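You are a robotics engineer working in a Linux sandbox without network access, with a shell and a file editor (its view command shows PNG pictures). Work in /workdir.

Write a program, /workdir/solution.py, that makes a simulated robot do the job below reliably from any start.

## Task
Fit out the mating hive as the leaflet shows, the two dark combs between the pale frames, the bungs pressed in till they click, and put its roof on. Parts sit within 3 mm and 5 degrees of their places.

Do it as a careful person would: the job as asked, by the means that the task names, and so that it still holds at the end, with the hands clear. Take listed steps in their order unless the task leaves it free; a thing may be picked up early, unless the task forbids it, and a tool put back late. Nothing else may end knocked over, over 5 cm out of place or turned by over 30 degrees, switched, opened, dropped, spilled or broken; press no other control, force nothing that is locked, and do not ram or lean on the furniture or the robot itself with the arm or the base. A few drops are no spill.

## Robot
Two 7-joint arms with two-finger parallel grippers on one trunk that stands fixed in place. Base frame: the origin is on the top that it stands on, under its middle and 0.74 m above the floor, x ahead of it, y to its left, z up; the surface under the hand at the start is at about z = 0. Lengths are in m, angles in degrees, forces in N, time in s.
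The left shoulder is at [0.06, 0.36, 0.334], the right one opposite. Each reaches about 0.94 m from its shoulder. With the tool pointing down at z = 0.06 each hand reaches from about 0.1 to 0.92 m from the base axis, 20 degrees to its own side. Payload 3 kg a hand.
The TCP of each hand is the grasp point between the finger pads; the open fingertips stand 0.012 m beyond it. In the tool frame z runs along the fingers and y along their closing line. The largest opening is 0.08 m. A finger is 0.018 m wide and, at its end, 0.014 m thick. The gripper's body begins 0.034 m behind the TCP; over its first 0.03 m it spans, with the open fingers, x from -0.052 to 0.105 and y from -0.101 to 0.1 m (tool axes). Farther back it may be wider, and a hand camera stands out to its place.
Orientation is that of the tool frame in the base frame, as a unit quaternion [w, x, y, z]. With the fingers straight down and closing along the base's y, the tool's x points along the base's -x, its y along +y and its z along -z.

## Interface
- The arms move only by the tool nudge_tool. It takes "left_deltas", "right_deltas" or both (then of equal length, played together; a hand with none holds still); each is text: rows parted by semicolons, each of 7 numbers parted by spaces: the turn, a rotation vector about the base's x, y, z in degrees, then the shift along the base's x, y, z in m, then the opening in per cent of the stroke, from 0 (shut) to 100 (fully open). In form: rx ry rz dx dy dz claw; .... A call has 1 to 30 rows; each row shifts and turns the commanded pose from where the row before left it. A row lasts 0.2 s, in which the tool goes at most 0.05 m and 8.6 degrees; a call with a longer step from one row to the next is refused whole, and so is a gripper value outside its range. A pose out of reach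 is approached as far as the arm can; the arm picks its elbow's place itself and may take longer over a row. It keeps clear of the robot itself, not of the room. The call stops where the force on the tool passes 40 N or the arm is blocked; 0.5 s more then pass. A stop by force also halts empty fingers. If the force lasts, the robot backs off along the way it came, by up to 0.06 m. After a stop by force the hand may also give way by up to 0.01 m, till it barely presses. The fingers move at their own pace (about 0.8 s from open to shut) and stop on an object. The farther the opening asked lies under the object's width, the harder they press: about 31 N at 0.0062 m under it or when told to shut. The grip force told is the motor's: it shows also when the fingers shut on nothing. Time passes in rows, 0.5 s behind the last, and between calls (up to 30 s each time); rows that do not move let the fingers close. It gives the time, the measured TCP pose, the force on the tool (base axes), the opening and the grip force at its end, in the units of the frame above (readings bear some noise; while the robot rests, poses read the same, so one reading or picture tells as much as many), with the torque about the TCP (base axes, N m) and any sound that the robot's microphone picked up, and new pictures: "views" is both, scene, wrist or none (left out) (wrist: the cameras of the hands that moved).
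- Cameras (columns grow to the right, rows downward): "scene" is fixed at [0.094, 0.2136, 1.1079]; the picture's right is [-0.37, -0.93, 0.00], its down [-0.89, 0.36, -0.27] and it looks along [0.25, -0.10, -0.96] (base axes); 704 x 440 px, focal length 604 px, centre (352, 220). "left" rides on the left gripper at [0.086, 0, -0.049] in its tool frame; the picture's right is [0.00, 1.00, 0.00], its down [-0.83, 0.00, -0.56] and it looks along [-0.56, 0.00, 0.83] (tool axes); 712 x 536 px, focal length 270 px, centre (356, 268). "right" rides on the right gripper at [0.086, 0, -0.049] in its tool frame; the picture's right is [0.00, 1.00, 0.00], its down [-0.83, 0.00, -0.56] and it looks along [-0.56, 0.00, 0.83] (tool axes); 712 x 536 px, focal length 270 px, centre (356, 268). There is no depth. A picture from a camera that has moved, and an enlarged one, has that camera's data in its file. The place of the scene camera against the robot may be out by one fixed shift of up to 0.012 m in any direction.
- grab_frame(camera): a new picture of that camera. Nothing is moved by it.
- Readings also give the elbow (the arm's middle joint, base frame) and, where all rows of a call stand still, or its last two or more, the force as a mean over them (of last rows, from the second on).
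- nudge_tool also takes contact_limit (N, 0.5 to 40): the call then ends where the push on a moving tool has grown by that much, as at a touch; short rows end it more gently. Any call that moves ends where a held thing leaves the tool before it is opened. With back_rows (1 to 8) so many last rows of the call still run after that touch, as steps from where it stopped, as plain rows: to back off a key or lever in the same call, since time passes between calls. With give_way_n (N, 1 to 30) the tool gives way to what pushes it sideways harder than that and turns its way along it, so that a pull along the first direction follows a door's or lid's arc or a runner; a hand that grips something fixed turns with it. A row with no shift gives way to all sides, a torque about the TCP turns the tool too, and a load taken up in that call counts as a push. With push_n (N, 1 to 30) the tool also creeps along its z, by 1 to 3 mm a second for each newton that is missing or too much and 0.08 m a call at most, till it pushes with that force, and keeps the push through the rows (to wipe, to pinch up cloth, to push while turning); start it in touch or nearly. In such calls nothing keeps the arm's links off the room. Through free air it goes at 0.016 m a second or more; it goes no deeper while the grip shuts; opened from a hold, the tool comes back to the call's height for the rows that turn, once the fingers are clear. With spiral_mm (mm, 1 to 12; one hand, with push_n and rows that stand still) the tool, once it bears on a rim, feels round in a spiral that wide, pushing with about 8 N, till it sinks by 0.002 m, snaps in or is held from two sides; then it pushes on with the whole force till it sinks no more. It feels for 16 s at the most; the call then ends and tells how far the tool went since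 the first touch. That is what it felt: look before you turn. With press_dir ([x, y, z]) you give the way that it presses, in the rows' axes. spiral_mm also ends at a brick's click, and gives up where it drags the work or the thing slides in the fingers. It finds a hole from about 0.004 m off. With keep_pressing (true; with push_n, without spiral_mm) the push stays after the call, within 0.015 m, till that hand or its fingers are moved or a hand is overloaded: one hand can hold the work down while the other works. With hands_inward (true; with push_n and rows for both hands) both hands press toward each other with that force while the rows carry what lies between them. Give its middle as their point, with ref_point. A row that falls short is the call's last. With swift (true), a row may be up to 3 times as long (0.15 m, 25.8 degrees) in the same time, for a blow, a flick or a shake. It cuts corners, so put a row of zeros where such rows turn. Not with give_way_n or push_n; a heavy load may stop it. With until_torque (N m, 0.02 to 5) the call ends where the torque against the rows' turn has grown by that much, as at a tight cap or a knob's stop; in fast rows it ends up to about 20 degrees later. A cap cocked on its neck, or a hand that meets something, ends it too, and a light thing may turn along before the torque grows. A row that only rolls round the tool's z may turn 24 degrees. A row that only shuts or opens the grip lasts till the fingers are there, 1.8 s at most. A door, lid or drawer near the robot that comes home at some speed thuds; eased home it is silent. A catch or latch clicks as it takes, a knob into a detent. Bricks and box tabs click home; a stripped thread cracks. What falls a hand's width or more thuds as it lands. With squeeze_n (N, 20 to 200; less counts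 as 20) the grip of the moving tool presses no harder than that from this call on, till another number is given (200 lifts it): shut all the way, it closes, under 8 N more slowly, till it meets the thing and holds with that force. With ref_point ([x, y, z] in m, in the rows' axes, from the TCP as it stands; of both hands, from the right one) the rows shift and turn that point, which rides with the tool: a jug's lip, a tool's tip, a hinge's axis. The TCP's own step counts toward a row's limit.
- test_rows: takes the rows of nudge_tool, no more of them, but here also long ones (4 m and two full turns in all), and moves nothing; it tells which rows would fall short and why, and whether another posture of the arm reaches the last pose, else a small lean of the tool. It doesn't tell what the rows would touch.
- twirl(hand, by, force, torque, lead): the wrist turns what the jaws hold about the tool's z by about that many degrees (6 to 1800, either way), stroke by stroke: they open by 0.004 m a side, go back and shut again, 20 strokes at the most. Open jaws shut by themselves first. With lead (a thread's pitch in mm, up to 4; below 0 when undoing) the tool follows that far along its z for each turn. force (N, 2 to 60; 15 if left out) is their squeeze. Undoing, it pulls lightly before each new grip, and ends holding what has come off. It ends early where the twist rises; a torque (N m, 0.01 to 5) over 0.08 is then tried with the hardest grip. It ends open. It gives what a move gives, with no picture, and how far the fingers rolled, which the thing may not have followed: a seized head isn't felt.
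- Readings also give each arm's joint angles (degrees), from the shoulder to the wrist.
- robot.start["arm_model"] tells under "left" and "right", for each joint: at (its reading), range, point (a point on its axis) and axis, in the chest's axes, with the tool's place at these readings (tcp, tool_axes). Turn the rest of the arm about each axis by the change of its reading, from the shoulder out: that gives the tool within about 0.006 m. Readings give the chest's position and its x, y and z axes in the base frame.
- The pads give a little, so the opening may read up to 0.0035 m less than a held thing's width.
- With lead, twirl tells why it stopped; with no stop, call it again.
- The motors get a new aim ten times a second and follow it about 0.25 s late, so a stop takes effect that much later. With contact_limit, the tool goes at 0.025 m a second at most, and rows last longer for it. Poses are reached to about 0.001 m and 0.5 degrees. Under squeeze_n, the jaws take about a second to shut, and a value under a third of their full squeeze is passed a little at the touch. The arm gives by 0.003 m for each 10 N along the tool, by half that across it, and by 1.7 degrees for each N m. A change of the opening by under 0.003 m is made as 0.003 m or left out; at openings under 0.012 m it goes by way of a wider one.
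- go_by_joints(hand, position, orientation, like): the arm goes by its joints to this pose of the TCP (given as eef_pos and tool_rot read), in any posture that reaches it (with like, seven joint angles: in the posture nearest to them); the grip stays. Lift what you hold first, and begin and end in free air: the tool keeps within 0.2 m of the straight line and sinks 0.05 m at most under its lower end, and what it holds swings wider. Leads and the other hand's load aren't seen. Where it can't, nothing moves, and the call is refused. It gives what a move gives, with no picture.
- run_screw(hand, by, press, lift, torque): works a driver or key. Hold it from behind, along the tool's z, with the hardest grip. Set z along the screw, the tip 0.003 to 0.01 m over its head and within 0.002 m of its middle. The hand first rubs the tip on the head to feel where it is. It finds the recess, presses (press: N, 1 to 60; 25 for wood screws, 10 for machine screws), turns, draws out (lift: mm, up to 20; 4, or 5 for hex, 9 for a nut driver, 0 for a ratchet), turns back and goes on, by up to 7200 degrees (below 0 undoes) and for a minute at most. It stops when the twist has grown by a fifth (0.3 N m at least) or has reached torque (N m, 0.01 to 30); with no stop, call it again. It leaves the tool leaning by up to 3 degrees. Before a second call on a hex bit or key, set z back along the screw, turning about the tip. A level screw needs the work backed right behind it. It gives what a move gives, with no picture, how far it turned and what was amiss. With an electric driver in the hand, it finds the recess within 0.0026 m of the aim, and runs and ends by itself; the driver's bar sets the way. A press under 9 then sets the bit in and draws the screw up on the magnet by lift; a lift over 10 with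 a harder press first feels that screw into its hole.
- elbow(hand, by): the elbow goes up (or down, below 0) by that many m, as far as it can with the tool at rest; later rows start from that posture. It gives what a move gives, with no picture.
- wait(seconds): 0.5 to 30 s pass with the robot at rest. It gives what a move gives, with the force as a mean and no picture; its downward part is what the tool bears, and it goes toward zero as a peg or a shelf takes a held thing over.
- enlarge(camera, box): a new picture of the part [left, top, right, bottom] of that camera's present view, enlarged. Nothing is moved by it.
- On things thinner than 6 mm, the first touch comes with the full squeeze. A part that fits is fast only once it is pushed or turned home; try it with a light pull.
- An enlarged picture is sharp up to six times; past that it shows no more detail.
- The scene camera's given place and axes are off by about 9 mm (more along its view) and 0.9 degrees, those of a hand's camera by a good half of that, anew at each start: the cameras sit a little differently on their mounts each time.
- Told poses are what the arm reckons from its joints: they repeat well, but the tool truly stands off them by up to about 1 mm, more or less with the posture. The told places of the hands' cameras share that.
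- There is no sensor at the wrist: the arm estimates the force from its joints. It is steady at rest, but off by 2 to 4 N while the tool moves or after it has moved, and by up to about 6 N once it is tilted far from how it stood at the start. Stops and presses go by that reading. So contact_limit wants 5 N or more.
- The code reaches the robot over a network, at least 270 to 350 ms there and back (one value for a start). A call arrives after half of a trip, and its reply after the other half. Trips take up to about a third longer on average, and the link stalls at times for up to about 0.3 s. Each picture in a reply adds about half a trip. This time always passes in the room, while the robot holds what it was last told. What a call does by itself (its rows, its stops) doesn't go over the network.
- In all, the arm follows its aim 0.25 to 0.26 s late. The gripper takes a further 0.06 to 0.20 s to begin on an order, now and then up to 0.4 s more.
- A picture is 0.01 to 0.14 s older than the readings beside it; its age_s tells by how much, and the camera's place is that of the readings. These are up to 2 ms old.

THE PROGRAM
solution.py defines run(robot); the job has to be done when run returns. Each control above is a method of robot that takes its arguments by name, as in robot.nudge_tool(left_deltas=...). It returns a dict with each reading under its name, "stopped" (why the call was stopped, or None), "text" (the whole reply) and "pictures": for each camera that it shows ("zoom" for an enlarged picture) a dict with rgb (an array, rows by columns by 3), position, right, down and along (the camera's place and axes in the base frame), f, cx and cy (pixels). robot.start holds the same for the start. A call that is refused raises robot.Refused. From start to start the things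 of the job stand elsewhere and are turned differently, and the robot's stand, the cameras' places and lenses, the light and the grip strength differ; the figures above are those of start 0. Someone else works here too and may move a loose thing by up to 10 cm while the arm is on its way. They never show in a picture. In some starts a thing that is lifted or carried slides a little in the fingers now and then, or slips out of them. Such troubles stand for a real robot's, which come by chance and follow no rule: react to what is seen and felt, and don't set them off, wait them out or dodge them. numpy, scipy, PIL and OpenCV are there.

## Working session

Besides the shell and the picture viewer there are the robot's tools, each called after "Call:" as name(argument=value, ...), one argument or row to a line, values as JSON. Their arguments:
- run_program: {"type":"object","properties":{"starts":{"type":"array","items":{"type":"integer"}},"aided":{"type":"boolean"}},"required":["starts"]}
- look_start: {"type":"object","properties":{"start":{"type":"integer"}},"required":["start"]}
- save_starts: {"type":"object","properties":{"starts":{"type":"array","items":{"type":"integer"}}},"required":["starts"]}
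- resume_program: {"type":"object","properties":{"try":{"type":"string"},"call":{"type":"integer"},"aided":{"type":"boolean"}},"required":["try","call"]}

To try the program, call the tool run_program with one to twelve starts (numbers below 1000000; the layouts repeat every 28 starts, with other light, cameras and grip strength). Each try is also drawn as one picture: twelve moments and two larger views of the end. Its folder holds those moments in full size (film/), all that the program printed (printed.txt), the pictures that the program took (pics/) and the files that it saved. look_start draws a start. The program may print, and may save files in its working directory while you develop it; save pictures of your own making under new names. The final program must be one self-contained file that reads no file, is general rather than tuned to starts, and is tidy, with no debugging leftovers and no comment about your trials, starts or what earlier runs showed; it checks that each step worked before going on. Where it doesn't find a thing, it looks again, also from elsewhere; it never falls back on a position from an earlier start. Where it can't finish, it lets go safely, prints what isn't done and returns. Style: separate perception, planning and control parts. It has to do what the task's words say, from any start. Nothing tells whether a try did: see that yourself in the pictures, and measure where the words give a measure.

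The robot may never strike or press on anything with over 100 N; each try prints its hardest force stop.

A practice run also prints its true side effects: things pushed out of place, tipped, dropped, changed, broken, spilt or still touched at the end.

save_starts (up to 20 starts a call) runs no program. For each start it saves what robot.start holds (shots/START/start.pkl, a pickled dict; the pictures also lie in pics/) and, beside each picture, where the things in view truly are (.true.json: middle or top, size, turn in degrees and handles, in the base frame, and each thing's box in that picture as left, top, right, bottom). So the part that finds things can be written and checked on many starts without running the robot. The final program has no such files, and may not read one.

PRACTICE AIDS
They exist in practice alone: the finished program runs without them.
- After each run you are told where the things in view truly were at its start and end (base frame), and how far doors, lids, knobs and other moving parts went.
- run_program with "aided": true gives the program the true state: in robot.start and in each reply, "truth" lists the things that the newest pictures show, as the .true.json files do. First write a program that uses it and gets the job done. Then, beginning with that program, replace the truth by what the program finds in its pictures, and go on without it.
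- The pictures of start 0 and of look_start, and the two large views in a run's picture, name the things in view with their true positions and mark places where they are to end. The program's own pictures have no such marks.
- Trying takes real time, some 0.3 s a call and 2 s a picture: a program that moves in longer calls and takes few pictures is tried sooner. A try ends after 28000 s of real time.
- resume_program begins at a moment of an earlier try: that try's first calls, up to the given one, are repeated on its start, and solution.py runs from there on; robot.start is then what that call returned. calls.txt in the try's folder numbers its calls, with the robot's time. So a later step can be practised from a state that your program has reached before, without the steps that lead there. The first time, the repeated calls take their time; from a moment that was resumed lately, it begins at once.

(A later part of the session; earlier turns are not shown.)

```bash
cd /workdir; sed -n 361,683p src/f_planner.py
```

```text
        options = [way] + [[way[0], start, raised(start, rise - 0.02)] for start in starts]
        return replace(hand.stroke, way=max(options, key=room))

    def openers(self, thing, final=True):
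        """Transfers that so far have only a hand and a grasp."""
        ground = Scene.TABLE if thing.shape.is_at_rest(thing.pose) else self.scene.solids([thing])
        return [Transfer(hand, grasp, grasp.cost + blindness(thing, grasp, hand), final)
                for grasp in grasps(thing.holds, thing.pose, ground) for hand in self.hands]

    def with_picks(self, thing, plans):
        """Those of some transfers whose hands can take the thing, the easiest first."""
        strokes = [(plan, self.pick(plan.hand, thing, plan.grasp)) for plan in plans]
        return sorted((replace(plan, pick=stroke, cost=plan.cost + stroke.cost) for plan, stroke in strokes if stroke),
                      key=lambda plan: plan.cost)

    def with_place(self, thing, plan, targets):
        """A transfer led on to the easiest of some targets, or None."""
        obstacles, toll, options = self.scene.obstacles([thing]), self.toll(plan.hand, thing, plan.outset), []
        for target in targets:
            contact = target @ plan.grasp.tool
            lack = max(MM - finger_boxes(plan.grasp.opening).at(contact).corners()[:, 2].min(), 0)
            if contact[2, 2] < (-0.6 if plan.final else 0.1) and lack < 0.012:
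                target, contact = raised(target, lack), raised(contact, lack)
                ways = self.ways_to_seat(thing, plan.grasp, target) if plan.final else self.lifts([contact], 0.1)
                load = thing.shape.boxes.at(inverse(plan.grasp.tool))
                ways = [(penalty, way) for penalty, way in ways if load.at(way[-1]).clearance(obstacles) > 5 * MM
                        and (len(way) < 4 or load.along(line(*way[-2:])).clearance(obstacles) > 5 * MM)]
                place = self.easiest(plan.hand, ways, (plan.grasp.hold.width + 1) * MM, obstacles, toll)
                options += [replace(plan, place=place, target=target, cost=plan.cost + place.cost)] if place else []
        return min(options, key=lambda option: option.cost, default=None)

    def complete(self, thing, plans, targets):
        """The best of some transfers, given easiest first, that can go on to one of the targets, or None."""
        best = None
        for plan in plans:
            if best and plan.cost + 1.5 > best.cost:
                break
            best = min(filter(None, (best, self.with_place(thing, plan, targets))), key=lambda p: p.cost, default=None)
        return best

    def to_seat(self, part):
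        """The easiest way to bring a part from where it is, maybe in a hand, to its seat, or None."""
        held = [Transfer(hand, hand.grasp, 0.0) for hand in self.hands if hand.load is part]
        plans = held or self.openers(part)
        fitting = [plan for plan in plans if plan.grasp.hold.fits and (part.seat @ plan.grasp.tool)[2, 2] < -0.6]
        direct = self.complete(part, fitting if held else self.with_picks(part, fitting), self.scene.seats(part))
        if direct or part.upright:
            return direct
        plans = self.with_hand_overs(part, plans, (2 if held else 8) * MM)
        for plan in (plans if held else self.with_picks(part, plans))[:6]:
            meeting = self.meeting(part, plan)
            if meeting:
                return replace(plan, meeting=meeting)
        return None

    # ----- a part that lies on its side, as the gate does, is lifted by one hand and taken over by the other

    def takers(self, part):
        """The easiest transfers by which each hand can seat a part that it has been given."""
        if part not in self.endings:
            seats, self.endings[part] = self.scene.seats(part), []
            fitting = [grasp for grasp in grasps(part.holds, seats[0]) if grasp.hold.fits and grasp.cost < 3.8]
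            for hand in self.hands:
                plans = [Transfer(hand, grasp, grasp.cost + blindness(part, grasp, hand)) for grasp in fitting]
                ends = filter(None, (self.with_place(part, plan, seats[:1]) for plan in plans))
                for end, seat in itertools.product(sorted(ends, key=lambda end: end.cost)[:48 // len(seats)], seats):
                    grasp = replace(end.grasp, tool=inverse(seat) @ seats[0] @ end.grasp.tool)
                    self.endings[part].append(replace(end, grasp=grasp, target=seat))
        return self.endings[part]

    def with_hand_overs(self, part, plans, least_gap):
        """Those of some transfers that leave room for the other hand to take the part and go on to the seat."""
        takers = [(end, hand_boxes(end.grasp.opening).at(end.grasp.tool)) for end in self.takers(part)]
        results = []
        for plan in plans:
            giver = hand_boxes(plan.grasp.opening).at(plan.grasp.tool)
            rooms = [(giver.clearance(taker), end) for end, taker in takers if end.hand is not plan.hand]
            options = [(0.5 * end.cost + 3 * np.exp(-room / 0.008), end) for room, end in rooms if room > least_gap]
            if options:
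                cost, end = min(options, key=lambda option: option[0])
                results.append(replace(plan, place=end.place, target=end.target, cost=plan.cost + cost,
                                       meeting=Meeting(end.hand, end.grasp)))
        return results

    def meeting_poses(self, part, plan):
        """Poses of a part in free air, with penalties, in which each hand comes from its own side."""
        pits, places, given, taken = self.scene.pits(part), [], plan.grasp.tool, plan.meeting.grasp.tool
        ends = np.array([plan.hand.arm.tool(plan.outset), plan.place.entry])[:, :3, 3]
        for x, y in itertools.product((0.29, 0.36, 0.43, 0.5, 0.57), np.arange(-0.35, 0.36, 0.07)):
            place = np.array([x, y, self.CARRY_HEIGHT])
            penalty = 3 * np.exp(-max(pits.distance(place[None])[0], 0) / 0.03) + 3 * np.hypot(x - 0.45, y)
            places.append((penalty + 3 * np.linalg.norm(ends - place, axis=1).sum(), penalty, shift(*place)))
        across, up = unit(given[:3, 2] - taken[:3, 2]), -given[:3, 2] - taken[:3, 2]
        opposed = np.linalg.norm(up) < 0.7
        up = unit(np.cross(across, taken[:3, 1]) if opposed else up)
        local = inverse(shift(*part.shape.middle) @ from_axes(across, up))
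        turns = itertools.product(range(0, 360, 45) if opposed else (0, 30, -30), (0, 15, -15), (0, -30, 30))
        turns = [turn("z", swing + 90 - 90 * plan.fitter.side) @ turn("x", lean) @ turn("y", roll)
                 for roll, lean, swing in turns]
        places = [entry[1:] for entry in sorted(places, key=lambda entry: entry[0])[:7]] + [(3, shift(0.45, 0, 0.32))]
        return [(penalty, place @ spin @ local) for penalty, place in places for spin in turns]

    def meeting(self, part, plan):
        """Where and how the two hands meet, between the pick and the seat."""
        giver, taker, given, taken = plan.hand, plan.fitter, plan.grasp, plan.meeting.grasp
        tolls, options = (self.toll(giver, part, plan.outset), self.toll(taker, part, plan.place.path[-1])), []
        for penalty, pose in self.meeting_poses(part, plan):
            postures = giver.arm.easy_postures(pose @ given.tool), taker.arm.easy_postures(pose @ taken.tool)
            if all(map(len, postures)):
                one, two = (hand.arm.strain(some) + toll(some)
                            for hand, some, toll in zip((giver, taker), postures, tolls))
                options.append((penalty + one.min() + two.min(), penalty, pose, postures[0][one.argmin()]))
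        obstacles, best, least = self.scene.obstacles([part]), None, np.inf
        for bound, penalty, pose, held in sorted(options, key=lambda option: option[0]):
            if least < bound + 1:
                break
            give, take = ([pose @ grasp.tool, pose @ grasp.tool @ shift(z=-0.08)] for grasp in (given, taken))
            arrive = self.stroke(taker, take, taken.opening, obstacles, tolls[1], held)
            leave = arrive and self.stroke(giver, give, given.opening, obstacles, tolls[0], arrive.path[0])
            if leave and penalty + arrive.cost + leave.cost < least:
                best, least = Meeting(taker, taken, arrive, leave), penalty + arrive.cost + leave.cost
        return best

    # ----- making room

    def next_move(self, part):
        """The thing to move next for fitting a part, and the way: straight to the seat if that is easy enough."""
        self.endings = {}
        direct = self.to_seat(part)
        if part.pose is None:
            moves = []
        elif direct is None:
            moves = self.ways_out(part)
        else:
            moves = self.detours(part, direct.difficulty)
        move = next((move for move in moves if move[1]), (part, direct))
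        if move[1] is None:
            raise DeadEnd(f"there is no way to take the {part.name} to its seat")
        return move

    def detours(self, part, difficulty):
        """Things with plans, which may be None, that spare a hard way to the seat or one that keeps going wrong."""
        if len(self.failures) >= 4 and not part.upright:
            self.failures = []
            yield part, self.draw_out(part)
        if difficulty > self.EASY:
            limit = min(difficulty - 2, self.EASY + 1.5)
            detour = self.slide(part, limit) or part.upright and self.relay(part, limit)
            yield part, detour if detour and detour.cost < difficulty else None

    def ways_out(self, part):
        """Things with plans, which may be None, for when a part can't go to its seat from where it lies."""
        yield part, self.slide(part, np.inf) or self.relay(part, np.inf)
        yield from self.clearings(part, lambda: self.to_seat(part) or self.slide(part, np.inf))
        yield part, self.draw_out(part)
        yield from self.clearings(part, lambda: self.draw_out(part))

    def clearings(self, part, way):
        """A part's neighbours, with plans to set them aside if that opens a way for the part."""
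        for thing in self.neighbours(part):
            def helps(spot):
                with thing.imagined_at(spot):
                    return bool(way())

            yield thing, self.relay(thing, np.inf, helps) if helps(None) else None

    def neighbours(self, part):
        """The other parts that stand on the table or have fallen near a part, the nearest first."""
        loose = [other for other in self.scene.known([part])
                 if other.lays and (other.pose[2, 3] < 4 * MM or not other.upright)]
        gaps = [(other.boxes.clearance(part.boxes, 0.15), other) for other in loose]
        return [other for distance, other in sorted(gaps, key=lambda entry: entry[0]) if distance < 0.12]

    def outreach(self, point):
        """How far a place lies from the nearer arm's foot."""
        return min(np.linalg.norm((point - hand.arm.shoulder)[:2]) for hand in self.hands)

    def remoteness(self, point):
        """A cost for places that lie too near to an arm's foot or too far from both."""
        return 30 * max(0.3 - self.outreach(point), 0) + 10 * max(self.outreach(point) - 0.62, 0)

    def glide_test(self, part):
        """A test for poses of a part: on the table, and no nearer to any thing than is safe or than the part now is."""
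        fixtures = self.scene.obstacles(self.scene.things, table=False)
        limits = [(boxes, min(part.boxes.clearance(boxes) - 1.5 * MM, 6 * MM))
                  for boxes in [thing.boxes for thing in self.scene.known([part])] + [fixtures]]

        def clear(poses):
            swept, on_table = part.shape.boxes.along(poses), abs(poses[-1][1, 3] - self.scene.centre[1]) < 0.6
            return on_table and all(swept.clearance(boxes) > least for boxes, least in limits)

        return clear

    def free_motions(self, part, longest):
        """The straight ways over the table that are free for a part, each with a cost."""
        clear = self.glide_test(part)
        for way in range(0, 360, 15):
            reached = part.pose
            for distance in (0.03, 0.05, 0.075, 0.1, 0.14, 0.19, 0.25, 0.32):
                motion = shift(*distance * turn("z", way)[:3, 0])
                if distance > longest or not clear(line(reached, motion @ part.pose, 0.01)):
                    break
                reached = motion @ part.pose
                yield 8 * distance + self.remoteness(apply(motion, part.middle)), motion

    def motions_to_picks(self, part, plans, limit):
        """Motions after which one of some transfers can begin at a cost under a limit, the best first."""
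        plans = sorted(plans, key=lambda plan: plan.cost)[:60]
        obstacles, options, rated = self.scene.obstacles([part], table=False), [], []
        for effort, motion in self.free_motions(part, 0.33):
            end = motion @ part.pose
            rooms = [hand_boxes(plan.grasp.opening).at(end @ plan.grasp.tool).clearance(obstacles) for plan in plans]
            roomy = sorted(((plan.cost + 10 * np.exp(-room / 0.01), plan) for room, plan in zip(rooms, plans)
                            if room > 7 * MM), key=lambda entry: entry[0])
            options += [(effort + roomy[0][0], effort, motion, [plan for _, plan in roomy[:8]])] if roomy else []
        for _, effort, motion, plans in sorted(options, key=lambda option: option[0])[:40]:
            with part.imagined_at(motion @ part.pose):
                picks = self.with_picks(part, plans)
            rated += [(effort + picks[0].cost, motion)] if picks and picks[0].cost < limit else []
        return [motion for _, motion in sorted(rated, key=lambda entry: entry[0])[:12]]

    def slide(self, part, limit):
        """A way to slide a low part to where bringing it to its seat costs less than the limit, or None."""
        presses = self.presses(part) if part.boxes.corners()[:, 2].max() < 0.07 else []
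        if not presses:
            return None
        plans = self.openers(part)
        plans = (filter(None, (self.with_place(part, plan, self.scene.seats(part)) for plan in plans)) if part.upright
                 else self.with_hand_overs(part, plans, 12 * MM))
        slides = (self.press_and_slide(part, presses, motion) for motion in self.motions_to_picks(part, plans, limit))
        return next(filter(None, slides), None)

    def draw_out(self, part):
        """A way to slide a part to where a hand can take it or, failing that, further into the open; or None."""
        presses, obstacles = self.presses(part), self.scene.obstacles([part], table=False)
        if not presses:
            return None

        def crowding(motion):
            return 8 * np.exp(-max(part.boxes.at(motion).clearance(obstacles, 0.15), 0) / 0.05)

        leans, present = self.scene.leans(part), crowding(np.eye(4)) + self.remoteness(part.middle)
        free = self.free_motions(part, 0.12 if leans else 0.33)
        rated = [(effort + crowding(motion), motion) for effort, motion in free]
        motions = [] if leans else self.motions_to_picks(part, self.openers(part), np.inf)
        motions += [motion for cost, motion in sorted(rated, key=lambda entry: entry[0])[:30] if cost < present - 0.3]
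        return next(filter(None, (self.press_and_slide(part, presses, motion) for motion in motions)), None)

    def presses(self, part):
        """The easiest ways to set the fingertips on a part; leaning far, or with one finger, only if there are few."""
        obstacles, slides = self.scene.obstacles([part]), []
        for leans in self.LEANS:
            ways = itertools.product(enumerate(part.pads), range(0, 360, 30), leans) if len(slides) < 8 else ()
            for (rank, pad), yaw, (tilt, roll) in ways:
                attitude, opening = tool_down((0, 0, 0), yaw, tilt) @ turn("x", roll), 0.08 * bool(roll)
                contact = landing(part, np.array(pad) * MM, attitude, opening)
                for hand in self.hands if contact is not None else ():
                    stroke = self.stroke(hand, [raised(contact, rise) for rise in (0, 0.045, 0.12)], opening, obstacles)
                    penalty = 0.6 * min(rank, 1) + np.hypot(tilt, roll) / 20
                    slides += [Slide(hand, stroke, stroke.cost + penalty, opening)] if stroke else []
        return sorted(slides, key=lambda slide: slide.cost)[:16]

    def press_and_slide(self, part, presses, motion):
        """The easiest of some presses that can go on with a motion, or None. A part that leans may sink meanwhile."""
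        obstacles, slides = self.scene.obstacles([part]), []
        for press in presses:
            way = press.stroke.way
            fall = np.clip(way[0][2, 3] - 0.037, 0, 0.03) * self.scene.leans(part)
            whole = [motion @ way[-1], raised(motion @ way[0], -fall), *way]
            stroke = self.stroke(press.hand, whole, press.opening, obstacles)
            if stroke:
                cost = stroke.cost + press.cost
                slides.append(replace(press, stroke=replace(stroke, way=way), cost=cost, motion=motion))
        return min(slides, key=lambda slide: slide.cost, default=None)

    # ----- setting a thing aside

    def free_spots(self, thing, lay, hand, near):
        """Pairs of opposite poses in which a hand can lay a thing on the table to be taken up again, the best first."""
        obstacles, front = self.scene.obstacles([thing], table=False), apply(self.scene.hive.pose, [-0.1, 0, 0])
        tall = Boxes.join(other.boxes for other in self.scene.known([thing]) if other.shape is not BUNG)
        lay, spots = shift(*-apply(lay, thing.shape.middle)[:2]) @ lay, []
        for x, y, yaw in itertools.product(np.arange(0.2, 0.68, 0.04), np.arange(-0.56, 0.6, 0.04), (0, 90)):
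            point = np.array([x, self.scene.centre[1] + y, 0])
            pair = [shift(*point) @ turn("z", yaw + half) @ lay for half in (0, 180)]
            boxes, outreach = thing.shape.boxes.at(pair[0]), self.outreach(point)
            if (outreach > 0.24 and 0.24 < np.linalg.norm((point - hand.arm.shoulder)[:2]) < 0.76
                    and np.linalg.norm(point - front) > 0.22 and boxes.clearance(obstacles) > 0.02):
                spots.append((3 * np.exp(-boxes.clearance(tall, 0.1) / 0.04) + 12 * max(0.34 - outreach, 0)
                              + np.linalg.norm(point - near) + abs(point[1]) * (lay[2, 2] < 0.9), pair))
        return [pair for _, pair in sorted(spots, key=lambda entry: entry[0])]

    def relay(self, moved, limit, helps=None):
        """A way to set a thing on a free spot that helps, and from which fitting it costs under a limit; or None."""
        for lay in moved.lays:
            plans = [plan for plan in self.openers(moved, final=False)
                     if (lay @ plan.grasp.tool)[2, 2] < 0.1 and abs((lay @ plan.grasp.tool)[2, 1]) < 0.5]
            picks, tries = self.with_picks(moved, plans), 8
            for pair in self.free_spots(moved, lay, picks[0].hand, moved.middle)[:30] if picks else ():
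                plan = tries > 0 and self.complete(moved, picks[:16], pair)
                if plan:
                    with moved.imagined_at(plan.target):
                        onward = self.to_seat(moved)
                    tries -= not moved.upright
                    if onward and onward.difficulty < min(limit, self.EASY + 1.5 + 3 * bool(onward.meeting)):
                        if helps is None or helps(plan.target):
                            return plan
                        tries -= 3
        return None

    def putting_back(self, hand):
        """A way to set a held thing down: where it lay, on a free spot, or at worst as it hangs from the fingers."""
        thing, plan = hand.load, Transfer(hand, hand.grasp, 0.0, final=False)
        hanging = tool_down(hand.tool[:3, 3], 0) @ inverse(hand.grasp.tool)
        hanging = raised(hanging, -thing.shape.boxes.at(hanging).corners()[:, 2].min())
        spots = (pair for lay in [*thing.lays, hanging]
                 for pair in self.free_spots(thing, lay, hand, hanging[:3, 3])[:12])
        for targets in itertools.chain([[hand.origin]] * (hand.origin is not None), spots):
            result = self.with_place(thing, plan, targets)
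            if result:
                return result
        raise DeadEnd(f"there is no way to put the {thing.name} back")
```

```bash
cd /workdir; cat src/b_things.py
```

```text
# =====================================================================================
# The things of the job
# =====================================================================================
# Every shape is drawn in mm as it stands in the finished hive: origin under its middle,
# x toward the hive's back, y along the hive, z up.

def both_sides(material, *span, axis):
    mirrored = list(span)
    mirrored[2 * axis:2 * axis + 2] = -span[2 * axis + 1], -span[2 * axis]
    return [(material, *span), (material, *mirrored)]


def walls(material, x, y, thickness, bottom, top):
    return (both_sides(material, x - thickness, x, -y, y, bottom, top, axis=0)
            + both_sides(material, thickness - x, x - thickness, y - thickness, y, bottom, top, axis=1))


def spread(low, high, step):
    count = max(1, int(round((high - low) / step)))
    return low + (np.arange(count) + 0.5) * (high - low) / count


def columns(rows):
    return [np.array(column) for column in zip(*rows)]


@dataclass
class Resting:
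    """One way in which a shape lies on the table, with coloured points that then show and one at its middle."""
    pose: np.ndarray
    points: np.ndarray
    normals: np.ndarray
    materials: np.ndarray
    mark: np.ndarray
    mark_material: str


@dataclass
class Skin:
    """Points spread evenly over a shape's faces, and which of them show from each of some directions."""
    points: np.ndarray
    normals: np.ndarray
    materials: np.ndarray
    exposure: np.ndarray

    def exposed(self, directions):
        return self.exposure[tuple(np.rint(3 * directions + 3).astype(int).T)]


class Shape:
    """Boxes with materials, and the points on their edges and faces that a camera can check."""

    def __init__(self, blocks, labels=(), step=5, symmetry=2):
        self.boxes = self.screens = self.bulk = Boxes.of([block[1:] for block in blocks])
        self.step, self.material, self.symmetry = step * MM, blocks[0][0], symmetry
        main = Boxes.of([block[1:] for block in blocks if block[0] == self.material]).corners()
        self.extent = main.min(0), main.max(0)
        self.paint = Boxes.of([block[1:] for block in [*blocks, *labels]]), [block[0] for block in [*blocks, *labels]]
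        self.edges, self.faces = [], []
        for index, block in enumerate(blocks):
            self._add_block(block[0], self.boxes.centres[index], self.boxes.halves[index])
        for material, *span in labels:
            self._add_label(material, Boxes.of([span]))
        self.middle = np.mean(self.extent, axis=0)

    def _free(self, points):
        return self.boxes.distance(points) > 0

    def _add_block(self, material, centre, half):
        axes = np.eye(3)
        for k in range(3):
            i, j = (k + 1) % 3, (k + 2) % 3
            for a, b in itertools.product((-1, 1), repeat=2):
                one, two = a * axes[i], b * axes[j]
                points = centre + (one + two) * half + np.outer(spread(-half[k], half[k], self.step), axes[k])
                convex = np.all([self._free(points + 1e-4 * d) for d in (one + two, one - two, two - one)], axis=0)
                self.edges += [(p, axes[k], one, two, material, True) for p in points[convex]]
            grid = np.array([u * axes[i] + v * axes[j] for u in spread(-half[i], half[i], 2 * self.step)
                             for v in spread(-half[j], half[j], 2 * self.step)])
            for normal in (axes[k], -axes[k]):
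                points = centre + normal * half + grid
                self.faces += [(p, normal, material, 4 * half[i] * half[j] / len(grid))
                               for p in points[self._free(points + 1e-4 * normal)]]

    def _add_label(self, material, label):
        centre, half, axes = label.centres[0], label.halves[0], np.eye(3)
        self.faces = [(p, n, material if label.distance(p[None])[0] < 1e-4 else m, a) for p, n, m, a in self.faces]
        for k in (0, 1):
            for side in (axes[1 - k], -axes[1 - k]):
                for along in spread(-half[k], half[k], self.step):
                    rim = unit(axes[2] + 0.01 * side)
                    self.edges.append((centre + side * half + along * axes[k], axes[k], axes[2], rim, material, True))

    def add_ring(self, material, y, z, radius, slopes, crease=True):
        """A round edge between two faces whose normals rise by so many degrees from the outward direction."""
        for spin in about("z", spread(0, 2 * np.pi, 0.14)):
            normals = [spin @ turn("y", -slope)[:3, 0] for slope in slopes]
            self.edges.append(((radius * spin[:, 0] + [0, y, z]) * MM, spin[:, 1], *normals, material, crease))

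    def add_cylinder(self, material, radius, bottom, top):
        angles = np.linspace(0, 2 * np.pi, 25)
        radials = np.stack([np.cos(angles), np.sin(angles), 0 * angles], axis=1)
        for one, two in zip(radials, radials[1:]):
            radial, arc = unit(one + two), radius * angles[1]
            for z in spread(bottom, top, 2.5):
                self.edges.append(((radial * radius + Z * z) * MM, Z, one, two, material, False))
                self.faces.append(((radial * radius + Z * z) * MM, radial, material, 2.5 * arc * MM ** 2))
            self.faces += [((radial * radius * share + Z * z) * MM, normal, material, radius * arc / 4 * MM ** 2)
                           for share in (0.5, 0.87) for z, normal in ((top, Z), (bottom, -Z))]

    def _surround(self):
        """Points just outside the outline, each with the normals of the two faces that meet there."""
        half, axes, rows = np.ptp(self.extent, axis=0) / 2, np.eye(3), []
        for k, a, b in itertools.product(range(3), (-1, 1), (-1, 1)):
            one, two = a * axes[(k + 1) % 3], b * axes[(k + 2) % 3]
            rows += [(self.middle + (one + two) * (half + max(4 * MM, 0.06 * half.max())) + along * axes[k], one, two)
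                     for along in spread(-half[k], half[k], half.max() / 2)]
        return columns(rows)

    def _resting(self, pose, sides, focus):
        points, normals, materials, _ = columns(self.faces)
        up = pose[2, :3]
        top = (normals @ up > 0.5) & ~self.screens.hide(self.middle + 100 * up, points + MM * normals)
        outer = (np.abs(normals @ up) < 0.5) & (((points - self.middle) * normals).sum(1) > 0)
        groups = [top & (materials == material) for material in sorted(set(materials[top]))]
        groups += [outer & (materials == self.material)] * sides
        random = np.random.default_rng(0)
        chosen = np.concatenate([random.choice(np.nonzero(group)[0], 24 if self.material in materials[group] else 10)
                                 for group in groups])
        mark = np.argmin(np.linalg.norm(np.cross(points - self.middle - np.array(focus) * MM, up), axis=1) + ~top)
        return Resting(pose, points[chosen], normals[chosen], materials[chosen], points[mark], materials[mark])

    def finish(self, rests=(np.eye(4),), sides=False, focus=(0, 0, 0)):
        """Rests are the ways in which it can lie; with sides, its walls show better than its top."""
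        self.edges, self.surround = columns(self.edges), self._surround()
        self.rests = [self._resting(pose, sides, focus) for pose in rests]
        return self

    def resting(self, pose):
        return max(self.rests, key=lambda rest: rest.pose[2, :3] @ pose[2, :3])

    def is_at_rest(self, pose):
        """Whether a pose is one of those in which it lies at the start."""
        difference = self.resting(pose).pose[2] - pose[2]
        return np.linalg.norm(difference[:3]) < 0.04 and abs(difference[3]) < 3 * MM

    def half_turns(self, pose):
        """The poses that fill the same outline as this one but differ from it."""
        axes = "xyz" if self.symmetry == 1 else "x"
        return [pose @ shift(*self.middle) @ turn(axis, 180) @ shift(*-self.middle) for axis in axes]

    def turned_like(self, pose, other):
        """Of the poses that are the same as one by its symmetry, the nearest to another. A bung is round."""
        angles = range(0, 360, 3 if self is BUNG else 360 // self.symmetry)
        return min((pose @ turn("z", angle) for angle in angles), key=lambda option: gap(option, other)[1])

    def right_way_up(self, pose):
        """The excluder is the same either way up."""
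        return self.half_turns(pose)[0] if self is EXCLUDER and pose[2, 2] < -0.3 else pose

    @cached_property
    def skin(self):
        *faces, areas = columns(self.faces)
        chosen = np.searchsorted(np.cumsum(areas), spread(0, areas.sum(), areas.sum() / 240))
        points, normals, materials = (column[chosen] for column in faces)
        exposure = [~self.screens.hide(self.middle + 0.35 * unit(np.array(direction)), points + MM * normals)
                    for direction in itertools.product(range(-3, 4), repeat=3)]
        return Skin(points, normals, materials, np.reshape(exposure, (7, 7, 7, -1)))


HIVE_RIM = 137
GROOVE = -42
NOTCHES = (-16, 20, 56, 92)
HOLES = (-75, 75)
IN_RACK = [shift(z=8 * MM)]


def hive_shape():
    blocks = walls("yellow", 82, 127, 6, 0, HIVE_RIM) + [("yellow", -76, 76, -121, 121, 0, 12)]
    blocks += both_sides("liner", -68, 68, 113, 121, 12, 125, axis=1)
    blocks += both_sides("liner", 68, 76, -121, GROOVE - 3.5, 12, 125, axis=0)
    blocks += both_sides("liner", 68, 76, GROOVE + 3.5, 121, 12, 114, axis=0)
    starts = [GROOVE + 3.5] + [y + 11 for y in NOTCHES]
    for start, end in zip(starts, [y - 11 for y in NOTCHES] + [121]):
        blocks += both_sides("liner", 68, 76, start, end, 114, 125, axis=0)
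    blocks += [("yellow", -117, -82, -50, 50, 6, 12)]
    blocks += both_sides("metal", -87, -82, 30.5, 38, 12, 70.5, axis=1)
    blocks += both_sides("metal", -90, -87, 23, 38, 12, 70.5, axis=1)
    return Shape(blocks, step=6, symmetry=1).finish(sides=True)


def frame_shape(label, wax):
    blocks = [("pale", -75, 75, -10, 10, 90, 100), ("liner", -55, 55, -7, 7, 0, 7), (wax, -55, 55, -3, 3, 7, 90)]
    blocks += both_sides("liner", 55, 61.5, -7, 7, 0, 90, axis=0)
    return Shape(blocks, [(label, -20, 20, -7, 7, 100, 100.1)], step=4).finish(IN_RACK)


def crown_shape():
    shape = Shape([("pine", -75, 75, -120, 120, 0, 6), ("cork", -7, 7, -35, 35, 6, 26)], step=6)
    for y in HOLES:
        shape.add_ring("pine", y, 6, 12.5, (90, 180))
        shape.faces = [face for face in shape.faces if np.hypot(face[0][0], face[0][1] - y * MM) > 14 * MM]
    return shape.finish()


def bung_shape():
    """Of its rounded head only the outline shows as an edge."""
    shape = Shape([("cork", -17, 17, -17, 17, 7, 23), ("cork", -11, 11, -11, 11, 0, 7)], symmetry=12)
    shape.edges, shape.faces = [], []
    slabs = Boxes.of([(-16.2, 16.2, -4.3, 4.3, 7.2, 22), (-10.4, 10.4, -2.8, 2.8, 0, 8)])
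    shape.screens = slabs.along([turn("z", angle) for angle in range(0, 180, 30)])
    shape.bulk = Boxes.of([(-15, 15, -15, 15, 7, 23)])
    shape.add_cylinder("cork", 17, 7, 22.5)
    shape.add_cylinder("cork", 11, 0, 7)
    shape.add_ring("cork", 0, 0, 11, (-90, 0))
    for z, radius, slopes in ((6.9, 17, (-50, 0)), (21.8, 17, (0, 45)), (23, 15.8, (45, 90))):
        shape.add_ring("cork", 0, z, radius, slopes, crease=False)
    return shape.finish()


def roof_shape():
    blocks = [("metal", -90, 90, -135, 135, 42, 44), ("cork", -8, 8, -45, 45, 44, 64)]
    return Shape(blocks + walls("yellow", 90, 135, 6, 0, 42), step=7).finish()


def rack_shape():
    blocks = [("brown", -60, 60, -125, 125, 0, 8)]
    for y, half in ((-100, 3.5), (-60, 4), (-20, 8), (20, 8), (60, 8), (100, 8)):
        blocks += [("brown", -60, 60, y + side * half, y + side * (half + 7), 8, 28) for side in (-1, 1)]
    return Shape(blocks, step=10, symmetry=1).finish(focus=(0, -110, 0))


def leaflet_shape():
    """A card that leans back from its foot line; only its margins are plain paper."""
    shape = Shape([("paper", -3, 0, -210, 210, 0, 315)], step=12, symmetry=1)
    shape.faces = [face for face in shape.faces if abs(face[0][1]) > 0.19 or face[0][2] < 0.02]
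    return shape.finish([turn("y", 33)])


def gate_shape():
    """It lies tilted on its knob, or flat with the knob up."""
    rests = [shift(z=1.9 * MM) @ turn("y", -75.9), shift(z=2 * MM) @ turn("y", 90)]
    blocks = [("metal", -2, 2, -30, 30, 0, 100), ("red", -21.7, -2, -9, 9, 79.7, 98.5)]
    return Shape(blocks, step=3, symmetry=1).finish(rests)


def feeder_shape():
    blocks = walls("white", 66.5, 31.5, 3, 0, 105)
    blocks += [("white", -63.5, 63.5, -28.5, 28.5, 0, 3), ("white", -6, 6, -28.5, 28.5, 85, 105)]
    shape = Shape(blocks, step=4)
    shape.bulk = Boxes.of([(-66.5, 66.5, -31.5, 31.5, 0, 105)])
    return shape.finish(sides=True)


HIVE = hive_shape()
GATE = gate_shape()
EXCLUDER = Shape([("blue", -75, 75, -3, 3, 0, 112)], step=4).finish(IN_RACK, sides=True)
FEEDER = feeder_shape()
COMB = frame_shape("red", "comb")
FOUNDATION = frame_shape("white", "wax")
CROWN = crown_shape()
BUNG = bung_shape()
ROOF = roof_shape()
RACK = rack_shape()
LEAFLET = leaflet_shape()


PALM = Boxes.of([(-23, 23, -103, 103, -60, -34), (-33, 33, -105, 105, -125, -60), (-54, 0, -20, 20, -85, -40),
                 (72, 114, -16, 16, -80, -36), (30, 90, -8, 8, -100, -60), (-47, 47, -47, 47, -200, -100)])


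@lru_cache(64)
def finger_boxes(opening):
    inner = opening / MM / 2
    blocks = (both_sides("", -9, 9, inner, inner + 14, -5, 12, axis=1)
              + both_sides("", -10, 10, inner + 6, inner + 20, -14, -5, axis=1)
              + both_sides("", -11, 11, inner + 6, inner + 27, -34, -14, axis=1))
    return Boxes.of([block[1:] for block in blocks])


@lru_cache(64)
def hand_boxes(opening):
    """Fingers, body, camera and wrist in the tool frame."""
    return Boxes.join([finger_boxes(opening), PALM])


@dataclass(eq=False)
class Hold:
    """A place to pinch a thing, in its own frame and in mm."""
    point: tuple
    axis: np.ndarray  # the closing line
    width: float
    depth: float  # how far the fingertips reach below the point
    spare: float  # opening beyond the width on the way in
    cost: float = 0.0
    fits: bool = False  # whether the thing can be put in its seat by this hold
    tilts: tuple = (0, 15, -15, 30, -30, 38, 45)
    flips: tuple = (1, -1)


@dataclass(eq=False)
class Thing:
    name: str
    shape: Shape
    holds: list = ()
    seat: np.ndarray = None  # its place in the hive's frame
    stops: tuple = ()  # heights over the seat (mm) just before it enters something narrow
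    lays: list = ()  # the ways in which it can be set on the bare table
    pads: list = ()  # points (mm) over which the fingertips can press to slide it on the table
    finger_floor: float = 0.0  # the height in the hive (mm) under which there is no room for the fingers beside it
    slack: float = 4.3  # how far (mm) over its seat a touch counts as having arrived
    standoff: float = 0.0  # how far (mm) it keeps off the hive's front wall down to its first stop
    pose: np.ndarray = None  # None while it is in a hand or isn't found
    lost_at: np.ndarray = None  # the point where it was when it went missing
    clicked: bool = False

    @property
    def boxes(self):
        return self.shape.boxes.at(self.pose)

    @property
    def middle(self):
        return apply(self.pose, self.shape.middle)

    @property
    def upright(self):
        return self.pose is not None and self.pose[2, 2] > 0.95

    @property
    def may_sink(self):
        """Whether a fall into the hive, where no hand can get at it, is worse than one onto the table."""
        return self.shape in (GATE, FEEDER, COMB, FOUNDATION)

    def lose(self):
        """Note that it isn't seen where it was. The hive keeps its place until it is seen elsewhere."""
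        if self.pose is not None:
            self.lost_at, self.pose = self.middle, self.pose if self.shape is HIVE else None

    @contextmanager
    def imagined_at(self, pose):
        present, self.pose = self.pose, pose
        try:
            yield
        finally:
            self.pose = present


def seat_at(x, y, z):
    return shift(x * MM, y * MM, z * MM)


def gate():
    holds = [Hold((-14, 0, 89), Y, 18, 7.5, 22, fits=True, tilts=(0, -5, -10, -15), flips=(1,))]
    holds += [Hold((0, 0, z), Y, 60, 12, spare, abs(z - 50) / 30 + (20 - spare) / 8)
              for z in (50, 35, 65, 20) for spare in (20, 10)]
    holds += [Hold((0, y, z), X, 4, 5, 16, 1) for y, z in ((-20, 30), (20, 30), (0, 10))]
    return Thing("gate", GATE, holds, seat_at(-84.2, 0, 12), (66,), [rest.pose for rest in GATE.rests],
                 [(0, 0, z) for z in (50, 70, 30)], standoff=7)


def excluder():
    holds = [Hold((x, 0, 102), Y, 6, depth, 14, (10 - depth) / 8 + abs(x) / 20, True)
             for x in (0, -20, 20, -45, 45) for depth in (10, 6)]
    holds += [Hold((x, 0, z), Y, 6, 6, 14, 1) for x, z in itertools.product((-65, 0, 65), (10, 56, 102))]
    pads = [(x, 0, z) for x, z in itertools.product((0, -40, 40), (56, 30, 82))]
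    return Thing("excluder", EXCLUDER, holds, seat_at(0, GROOVE, 12), (131,), pads=pads)


def feeder():
    holds = [Hold((0, 0, 100), X, 12, depth, 20, (15 - depth) / 8, True) for depth in (15, 11)]
    holds += [Hold((x, 0, 100), Y, 63, depth, 16, 1 + abs(x) / 30 + (17 - depth) / 5)
              for x in (0, -30, 30) for depth in (17, 6)]
    holds += [Hold((x, 0, z), Y, 63, 10, 16, 3) for x, z in ((-58, 85), (58, 85), (-58, 20), (58, 20), (0, 8))]
    holds += [Hold((x, y, 100), axis, 3, 10, 16, 3)
              for x, y, axis in ((-65, 0, X), (65, 0, X), (-20, -30, Y), (-20, 30, Y), (20, -30, Y), (20, 30, Y))]
    return Thing("feeder", FEEDER, holds, seat_at(0, -79, 12), (131,), [np.eye(4)], [(0, 0, 52), (0, 0, 90)])


def frame(name, shape, notch):
    holds = [Hold((x, 0, 95), Y, 20, depth, spare, cost + abs(x) / 20, True)
             for x in (0, -35, 35) for depth, spare, cost in ((7, 6, 0), (2, 4, 3))]
    holds += [Hold((x, 0, 95), Z, 10, 8, 14) for x in (-73.5, 73.5)]
    holds += [Hold((x, y, 95), Z, 10, 2.7, 14, 2) for x in (-40, 0, 40) for y in (-7, 7)]
    holds += [Hold((x, 0, z), Y, 14, 5, 10, 1) for x, z in ((-58, 45), (58, 45), (-58, 10), (58, 10), (0, 4))]
    lays = [shift(z=10 * MM) @ turn("x", angle) for angle in (90, -90)]
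    pads = [(0, 0, 95), (-58, 0, 45), (58, 0, 45), (0, 0, 4)]
    return Thing(name, shape, holds, seat_at(0, notch, 24), (123, 28), lays, pads, 126 if shape is FOUNDATION else 0)


def crown_board():
    pads = [(0, 0, 16)] + [(x, y, 3) for x in (-45, 45) for y in (0, -85, 85)]
    return Thing("crown board", CROWN, [Hold((0, 0, 16), X, 14, 7, 24, fits=True)], seat_at(0, 0, 125), (22,),
                 [np.eye(4)], pads)


def bung(name, hole):
    holds = [Hold((0, 0, 15), turn("z", angle)[:3, 0], 34, 5.5, 16, fits=True) for angle in range(0, 180, 30)]
    holds += [Hold((0, 0, 11.5), Z, 23, 5, 16, 1)]
    return Thing(name, BUNG, holds, seat_at(0, hole, 124), (25,), [np.eye(4)], [(0, 0, 15)], slack=10)


def roof():
    holds = [Hold((0, 0, 54), X, 16, 7, 24, fits=True)] + [Hold((x, 0, 10), X, 6, 12, 20, 2) for x in (-87, 87)]
    return Thing("roof", ROOF, holds, seat_at(0, 0, 121), (40,), [np.eye(4)], [(0, 0, 54)])


def job_parts():
    """The parts in the leaflet's order."""
    return [gate(), excluder(), feeder(), frame("first comb", COMB, NOTCHES[1]), frame("second comb", COMB, NOTCHES[2]),
            frame("first pale frame", FOUNDATION, NOTCHES[0]), frame("second pale frame", FOUNDATION, NOTCHES[3]),
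            crown_board(), bung("first bung", HOLES[0]), bung("second bung", HOLES[1]), roof()]


class Scene:
    """Where the things are, as far as they have been seen."""

    TABLE = Boxes.of([(-400, 1400, -1400, 1400, -100, 0)])
    POST = Boxes.join([Boxes.of([(-100, 60, -55, 55, 0, 80), (-100, 90, -30, 30, 80, 130)]),
                       Boxes.of([(-25, 25, -22, 22, 0, 1000)]).at(shift(-0.005, 0, 0.12) @ turn("y", -10))])
    FEET = Boxes.of([(-100, 135, y - 60, y + 60, 0, 140) for y in (-360, 360)]
                    + [(-100, 90, y - 95, y + 95, 0, 50) for y in (-360, 360)])
    UNSEEN = Boxes.of([(150, 900, -800, 800, 0, 170), (620, 900, -800, 800, 0, 270)])
    WALLS = Boxes.of([(-900, 900, -1100, -880, 0, 1200), (500, 700, -1000, 1000, 0, 250)])

    def __init__(self):
        self.hive, self.rack, self.leaflet = Thing("hive", HIVE), Thing("rack", RACK), Thing("leaflet", LEAFLET)
        self.parts = job_parts()
        self.gate, self.excluder, self.feeder, *frames, self.crown, first_bung, second_bung, self.roof = self.parts
        self.things = [self.hive, self.leaflet, self.roof, self.excluder, *frames, self.rack, self.crown, self.feeder,
                       first_bung, second_bung, self.gate]  # the plainest first, since they hide the others
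        self.fitted = []
        self.centre = None  # where the hive stood at first, in the middle of the table

    def work_area(self):
        return (0.08, self.centre[1] - 0.68), (self.centre[0] + 0.47, self.centre[1] + 0.68)

    def set_pose(self, thing, pose):
        """Nothing reaches into the table, and the hive takes the parts in it along."""
        if pose is None:
            return thing.lose()
        pose = raised(thing.shape.right_way_up(pose), -min(thing.shape.screens.at(pose).corners()[:, 2].min(), 0))
        for part in self.fitted if thing is self.hive else ():
            part.pose = pose @ part.seat
        thing.pose = pose

    def known(self, without=()):
        return [thing for thing in self.things if thing.pose is not None and thing not in without]

    def obstacles(self, without=(), table=True):
        walls = self.WALLS.at(shift(0.35, 0.2) if self.centre is None else shift(*self.centre))
        fixed = [self.POST, self.FEET, walls] + [self.TABLE] * table + [self.UNSEEN] * (self.leaflet.pose is None)
        return Boxes.join(fixed + [thing.boxes for thing in self.known(without)])

    def screens(self, without=()):
        """What can hide a thing from a camera."""
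        return Boxes.join(thing.shape.bulk.at(thing.pose) for thing in self.known(without))

    def solids(self, without=()):
        """What nothing can reach into."""
        return Boxes.join([self.TABLE] + [thing.shape.screens.at(thing.pose) for thing in self.known(without)])

    def paint(self, without=()):
        """The boxes of the table and of the things whose colours are known, and their materials."""
        things = self.known([*without, self.leaflet])
        table = Boxes.of([(-70, self.centre[0] / MM + 500, -690, 690, -100, 0)]).at(shift(y=self.centre[1]))
        return (Boxes.join([table] + [thing.shape.paint[0].at(thing.pose) for thing in things]),
                ["table"] + [material for thing in things for material in thing.shape.paint[1]])

    def pits(self, load):
        """The spaces over the things into which a load, if there is one, must not fall."""
        things = [self.hive] * bool(load and load.may_sink) + [self.rack, self.feeder] * (load is self.gate)
        spans = [(thing.pose, thing.shape.extent[1] / MM + 25) for thing in things if thing.upright]
        return Boxes.join(Boxes.of([(-x, x, -y, y, 0, 2000)]).at(pose) for pose, (x, y, _) in spans)

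    def leans(self, part):
        """Whether a part touches another thing, and so may rest on it."""
        return part.boxes.clearance(Boxes.join(thing.boxes for thing in self.known([part]))) < 2.5 * MM

    def twins(self, part):
        """The parts of the same shape that are still to be fitted, itself among them."""
        return [twin for twin in self.parts if twin.shape is part.shape and twin not in self.fitted]

    def count_fitted(self, part):
        part.pose = self.hive.pose @ part.seat
        self.fitted.append(part)

    def seats(self, part, hive=None):
        """The poses, all alike by its symmetry, in which a part sits in the hive."""
        seat = (self.hive.pose if hive is None else hive) @ part.seat
        return [seat @ turn("z", angle) for angle in range(0, 360, 360 // part.shape.symmetry)]
```

```bash
cd /workdir; cat src/*.py > solution.py; diff -r src src_039 && echo same; grep -n "_pickle\|truth\|open(" solution.py
```

```text
same
```

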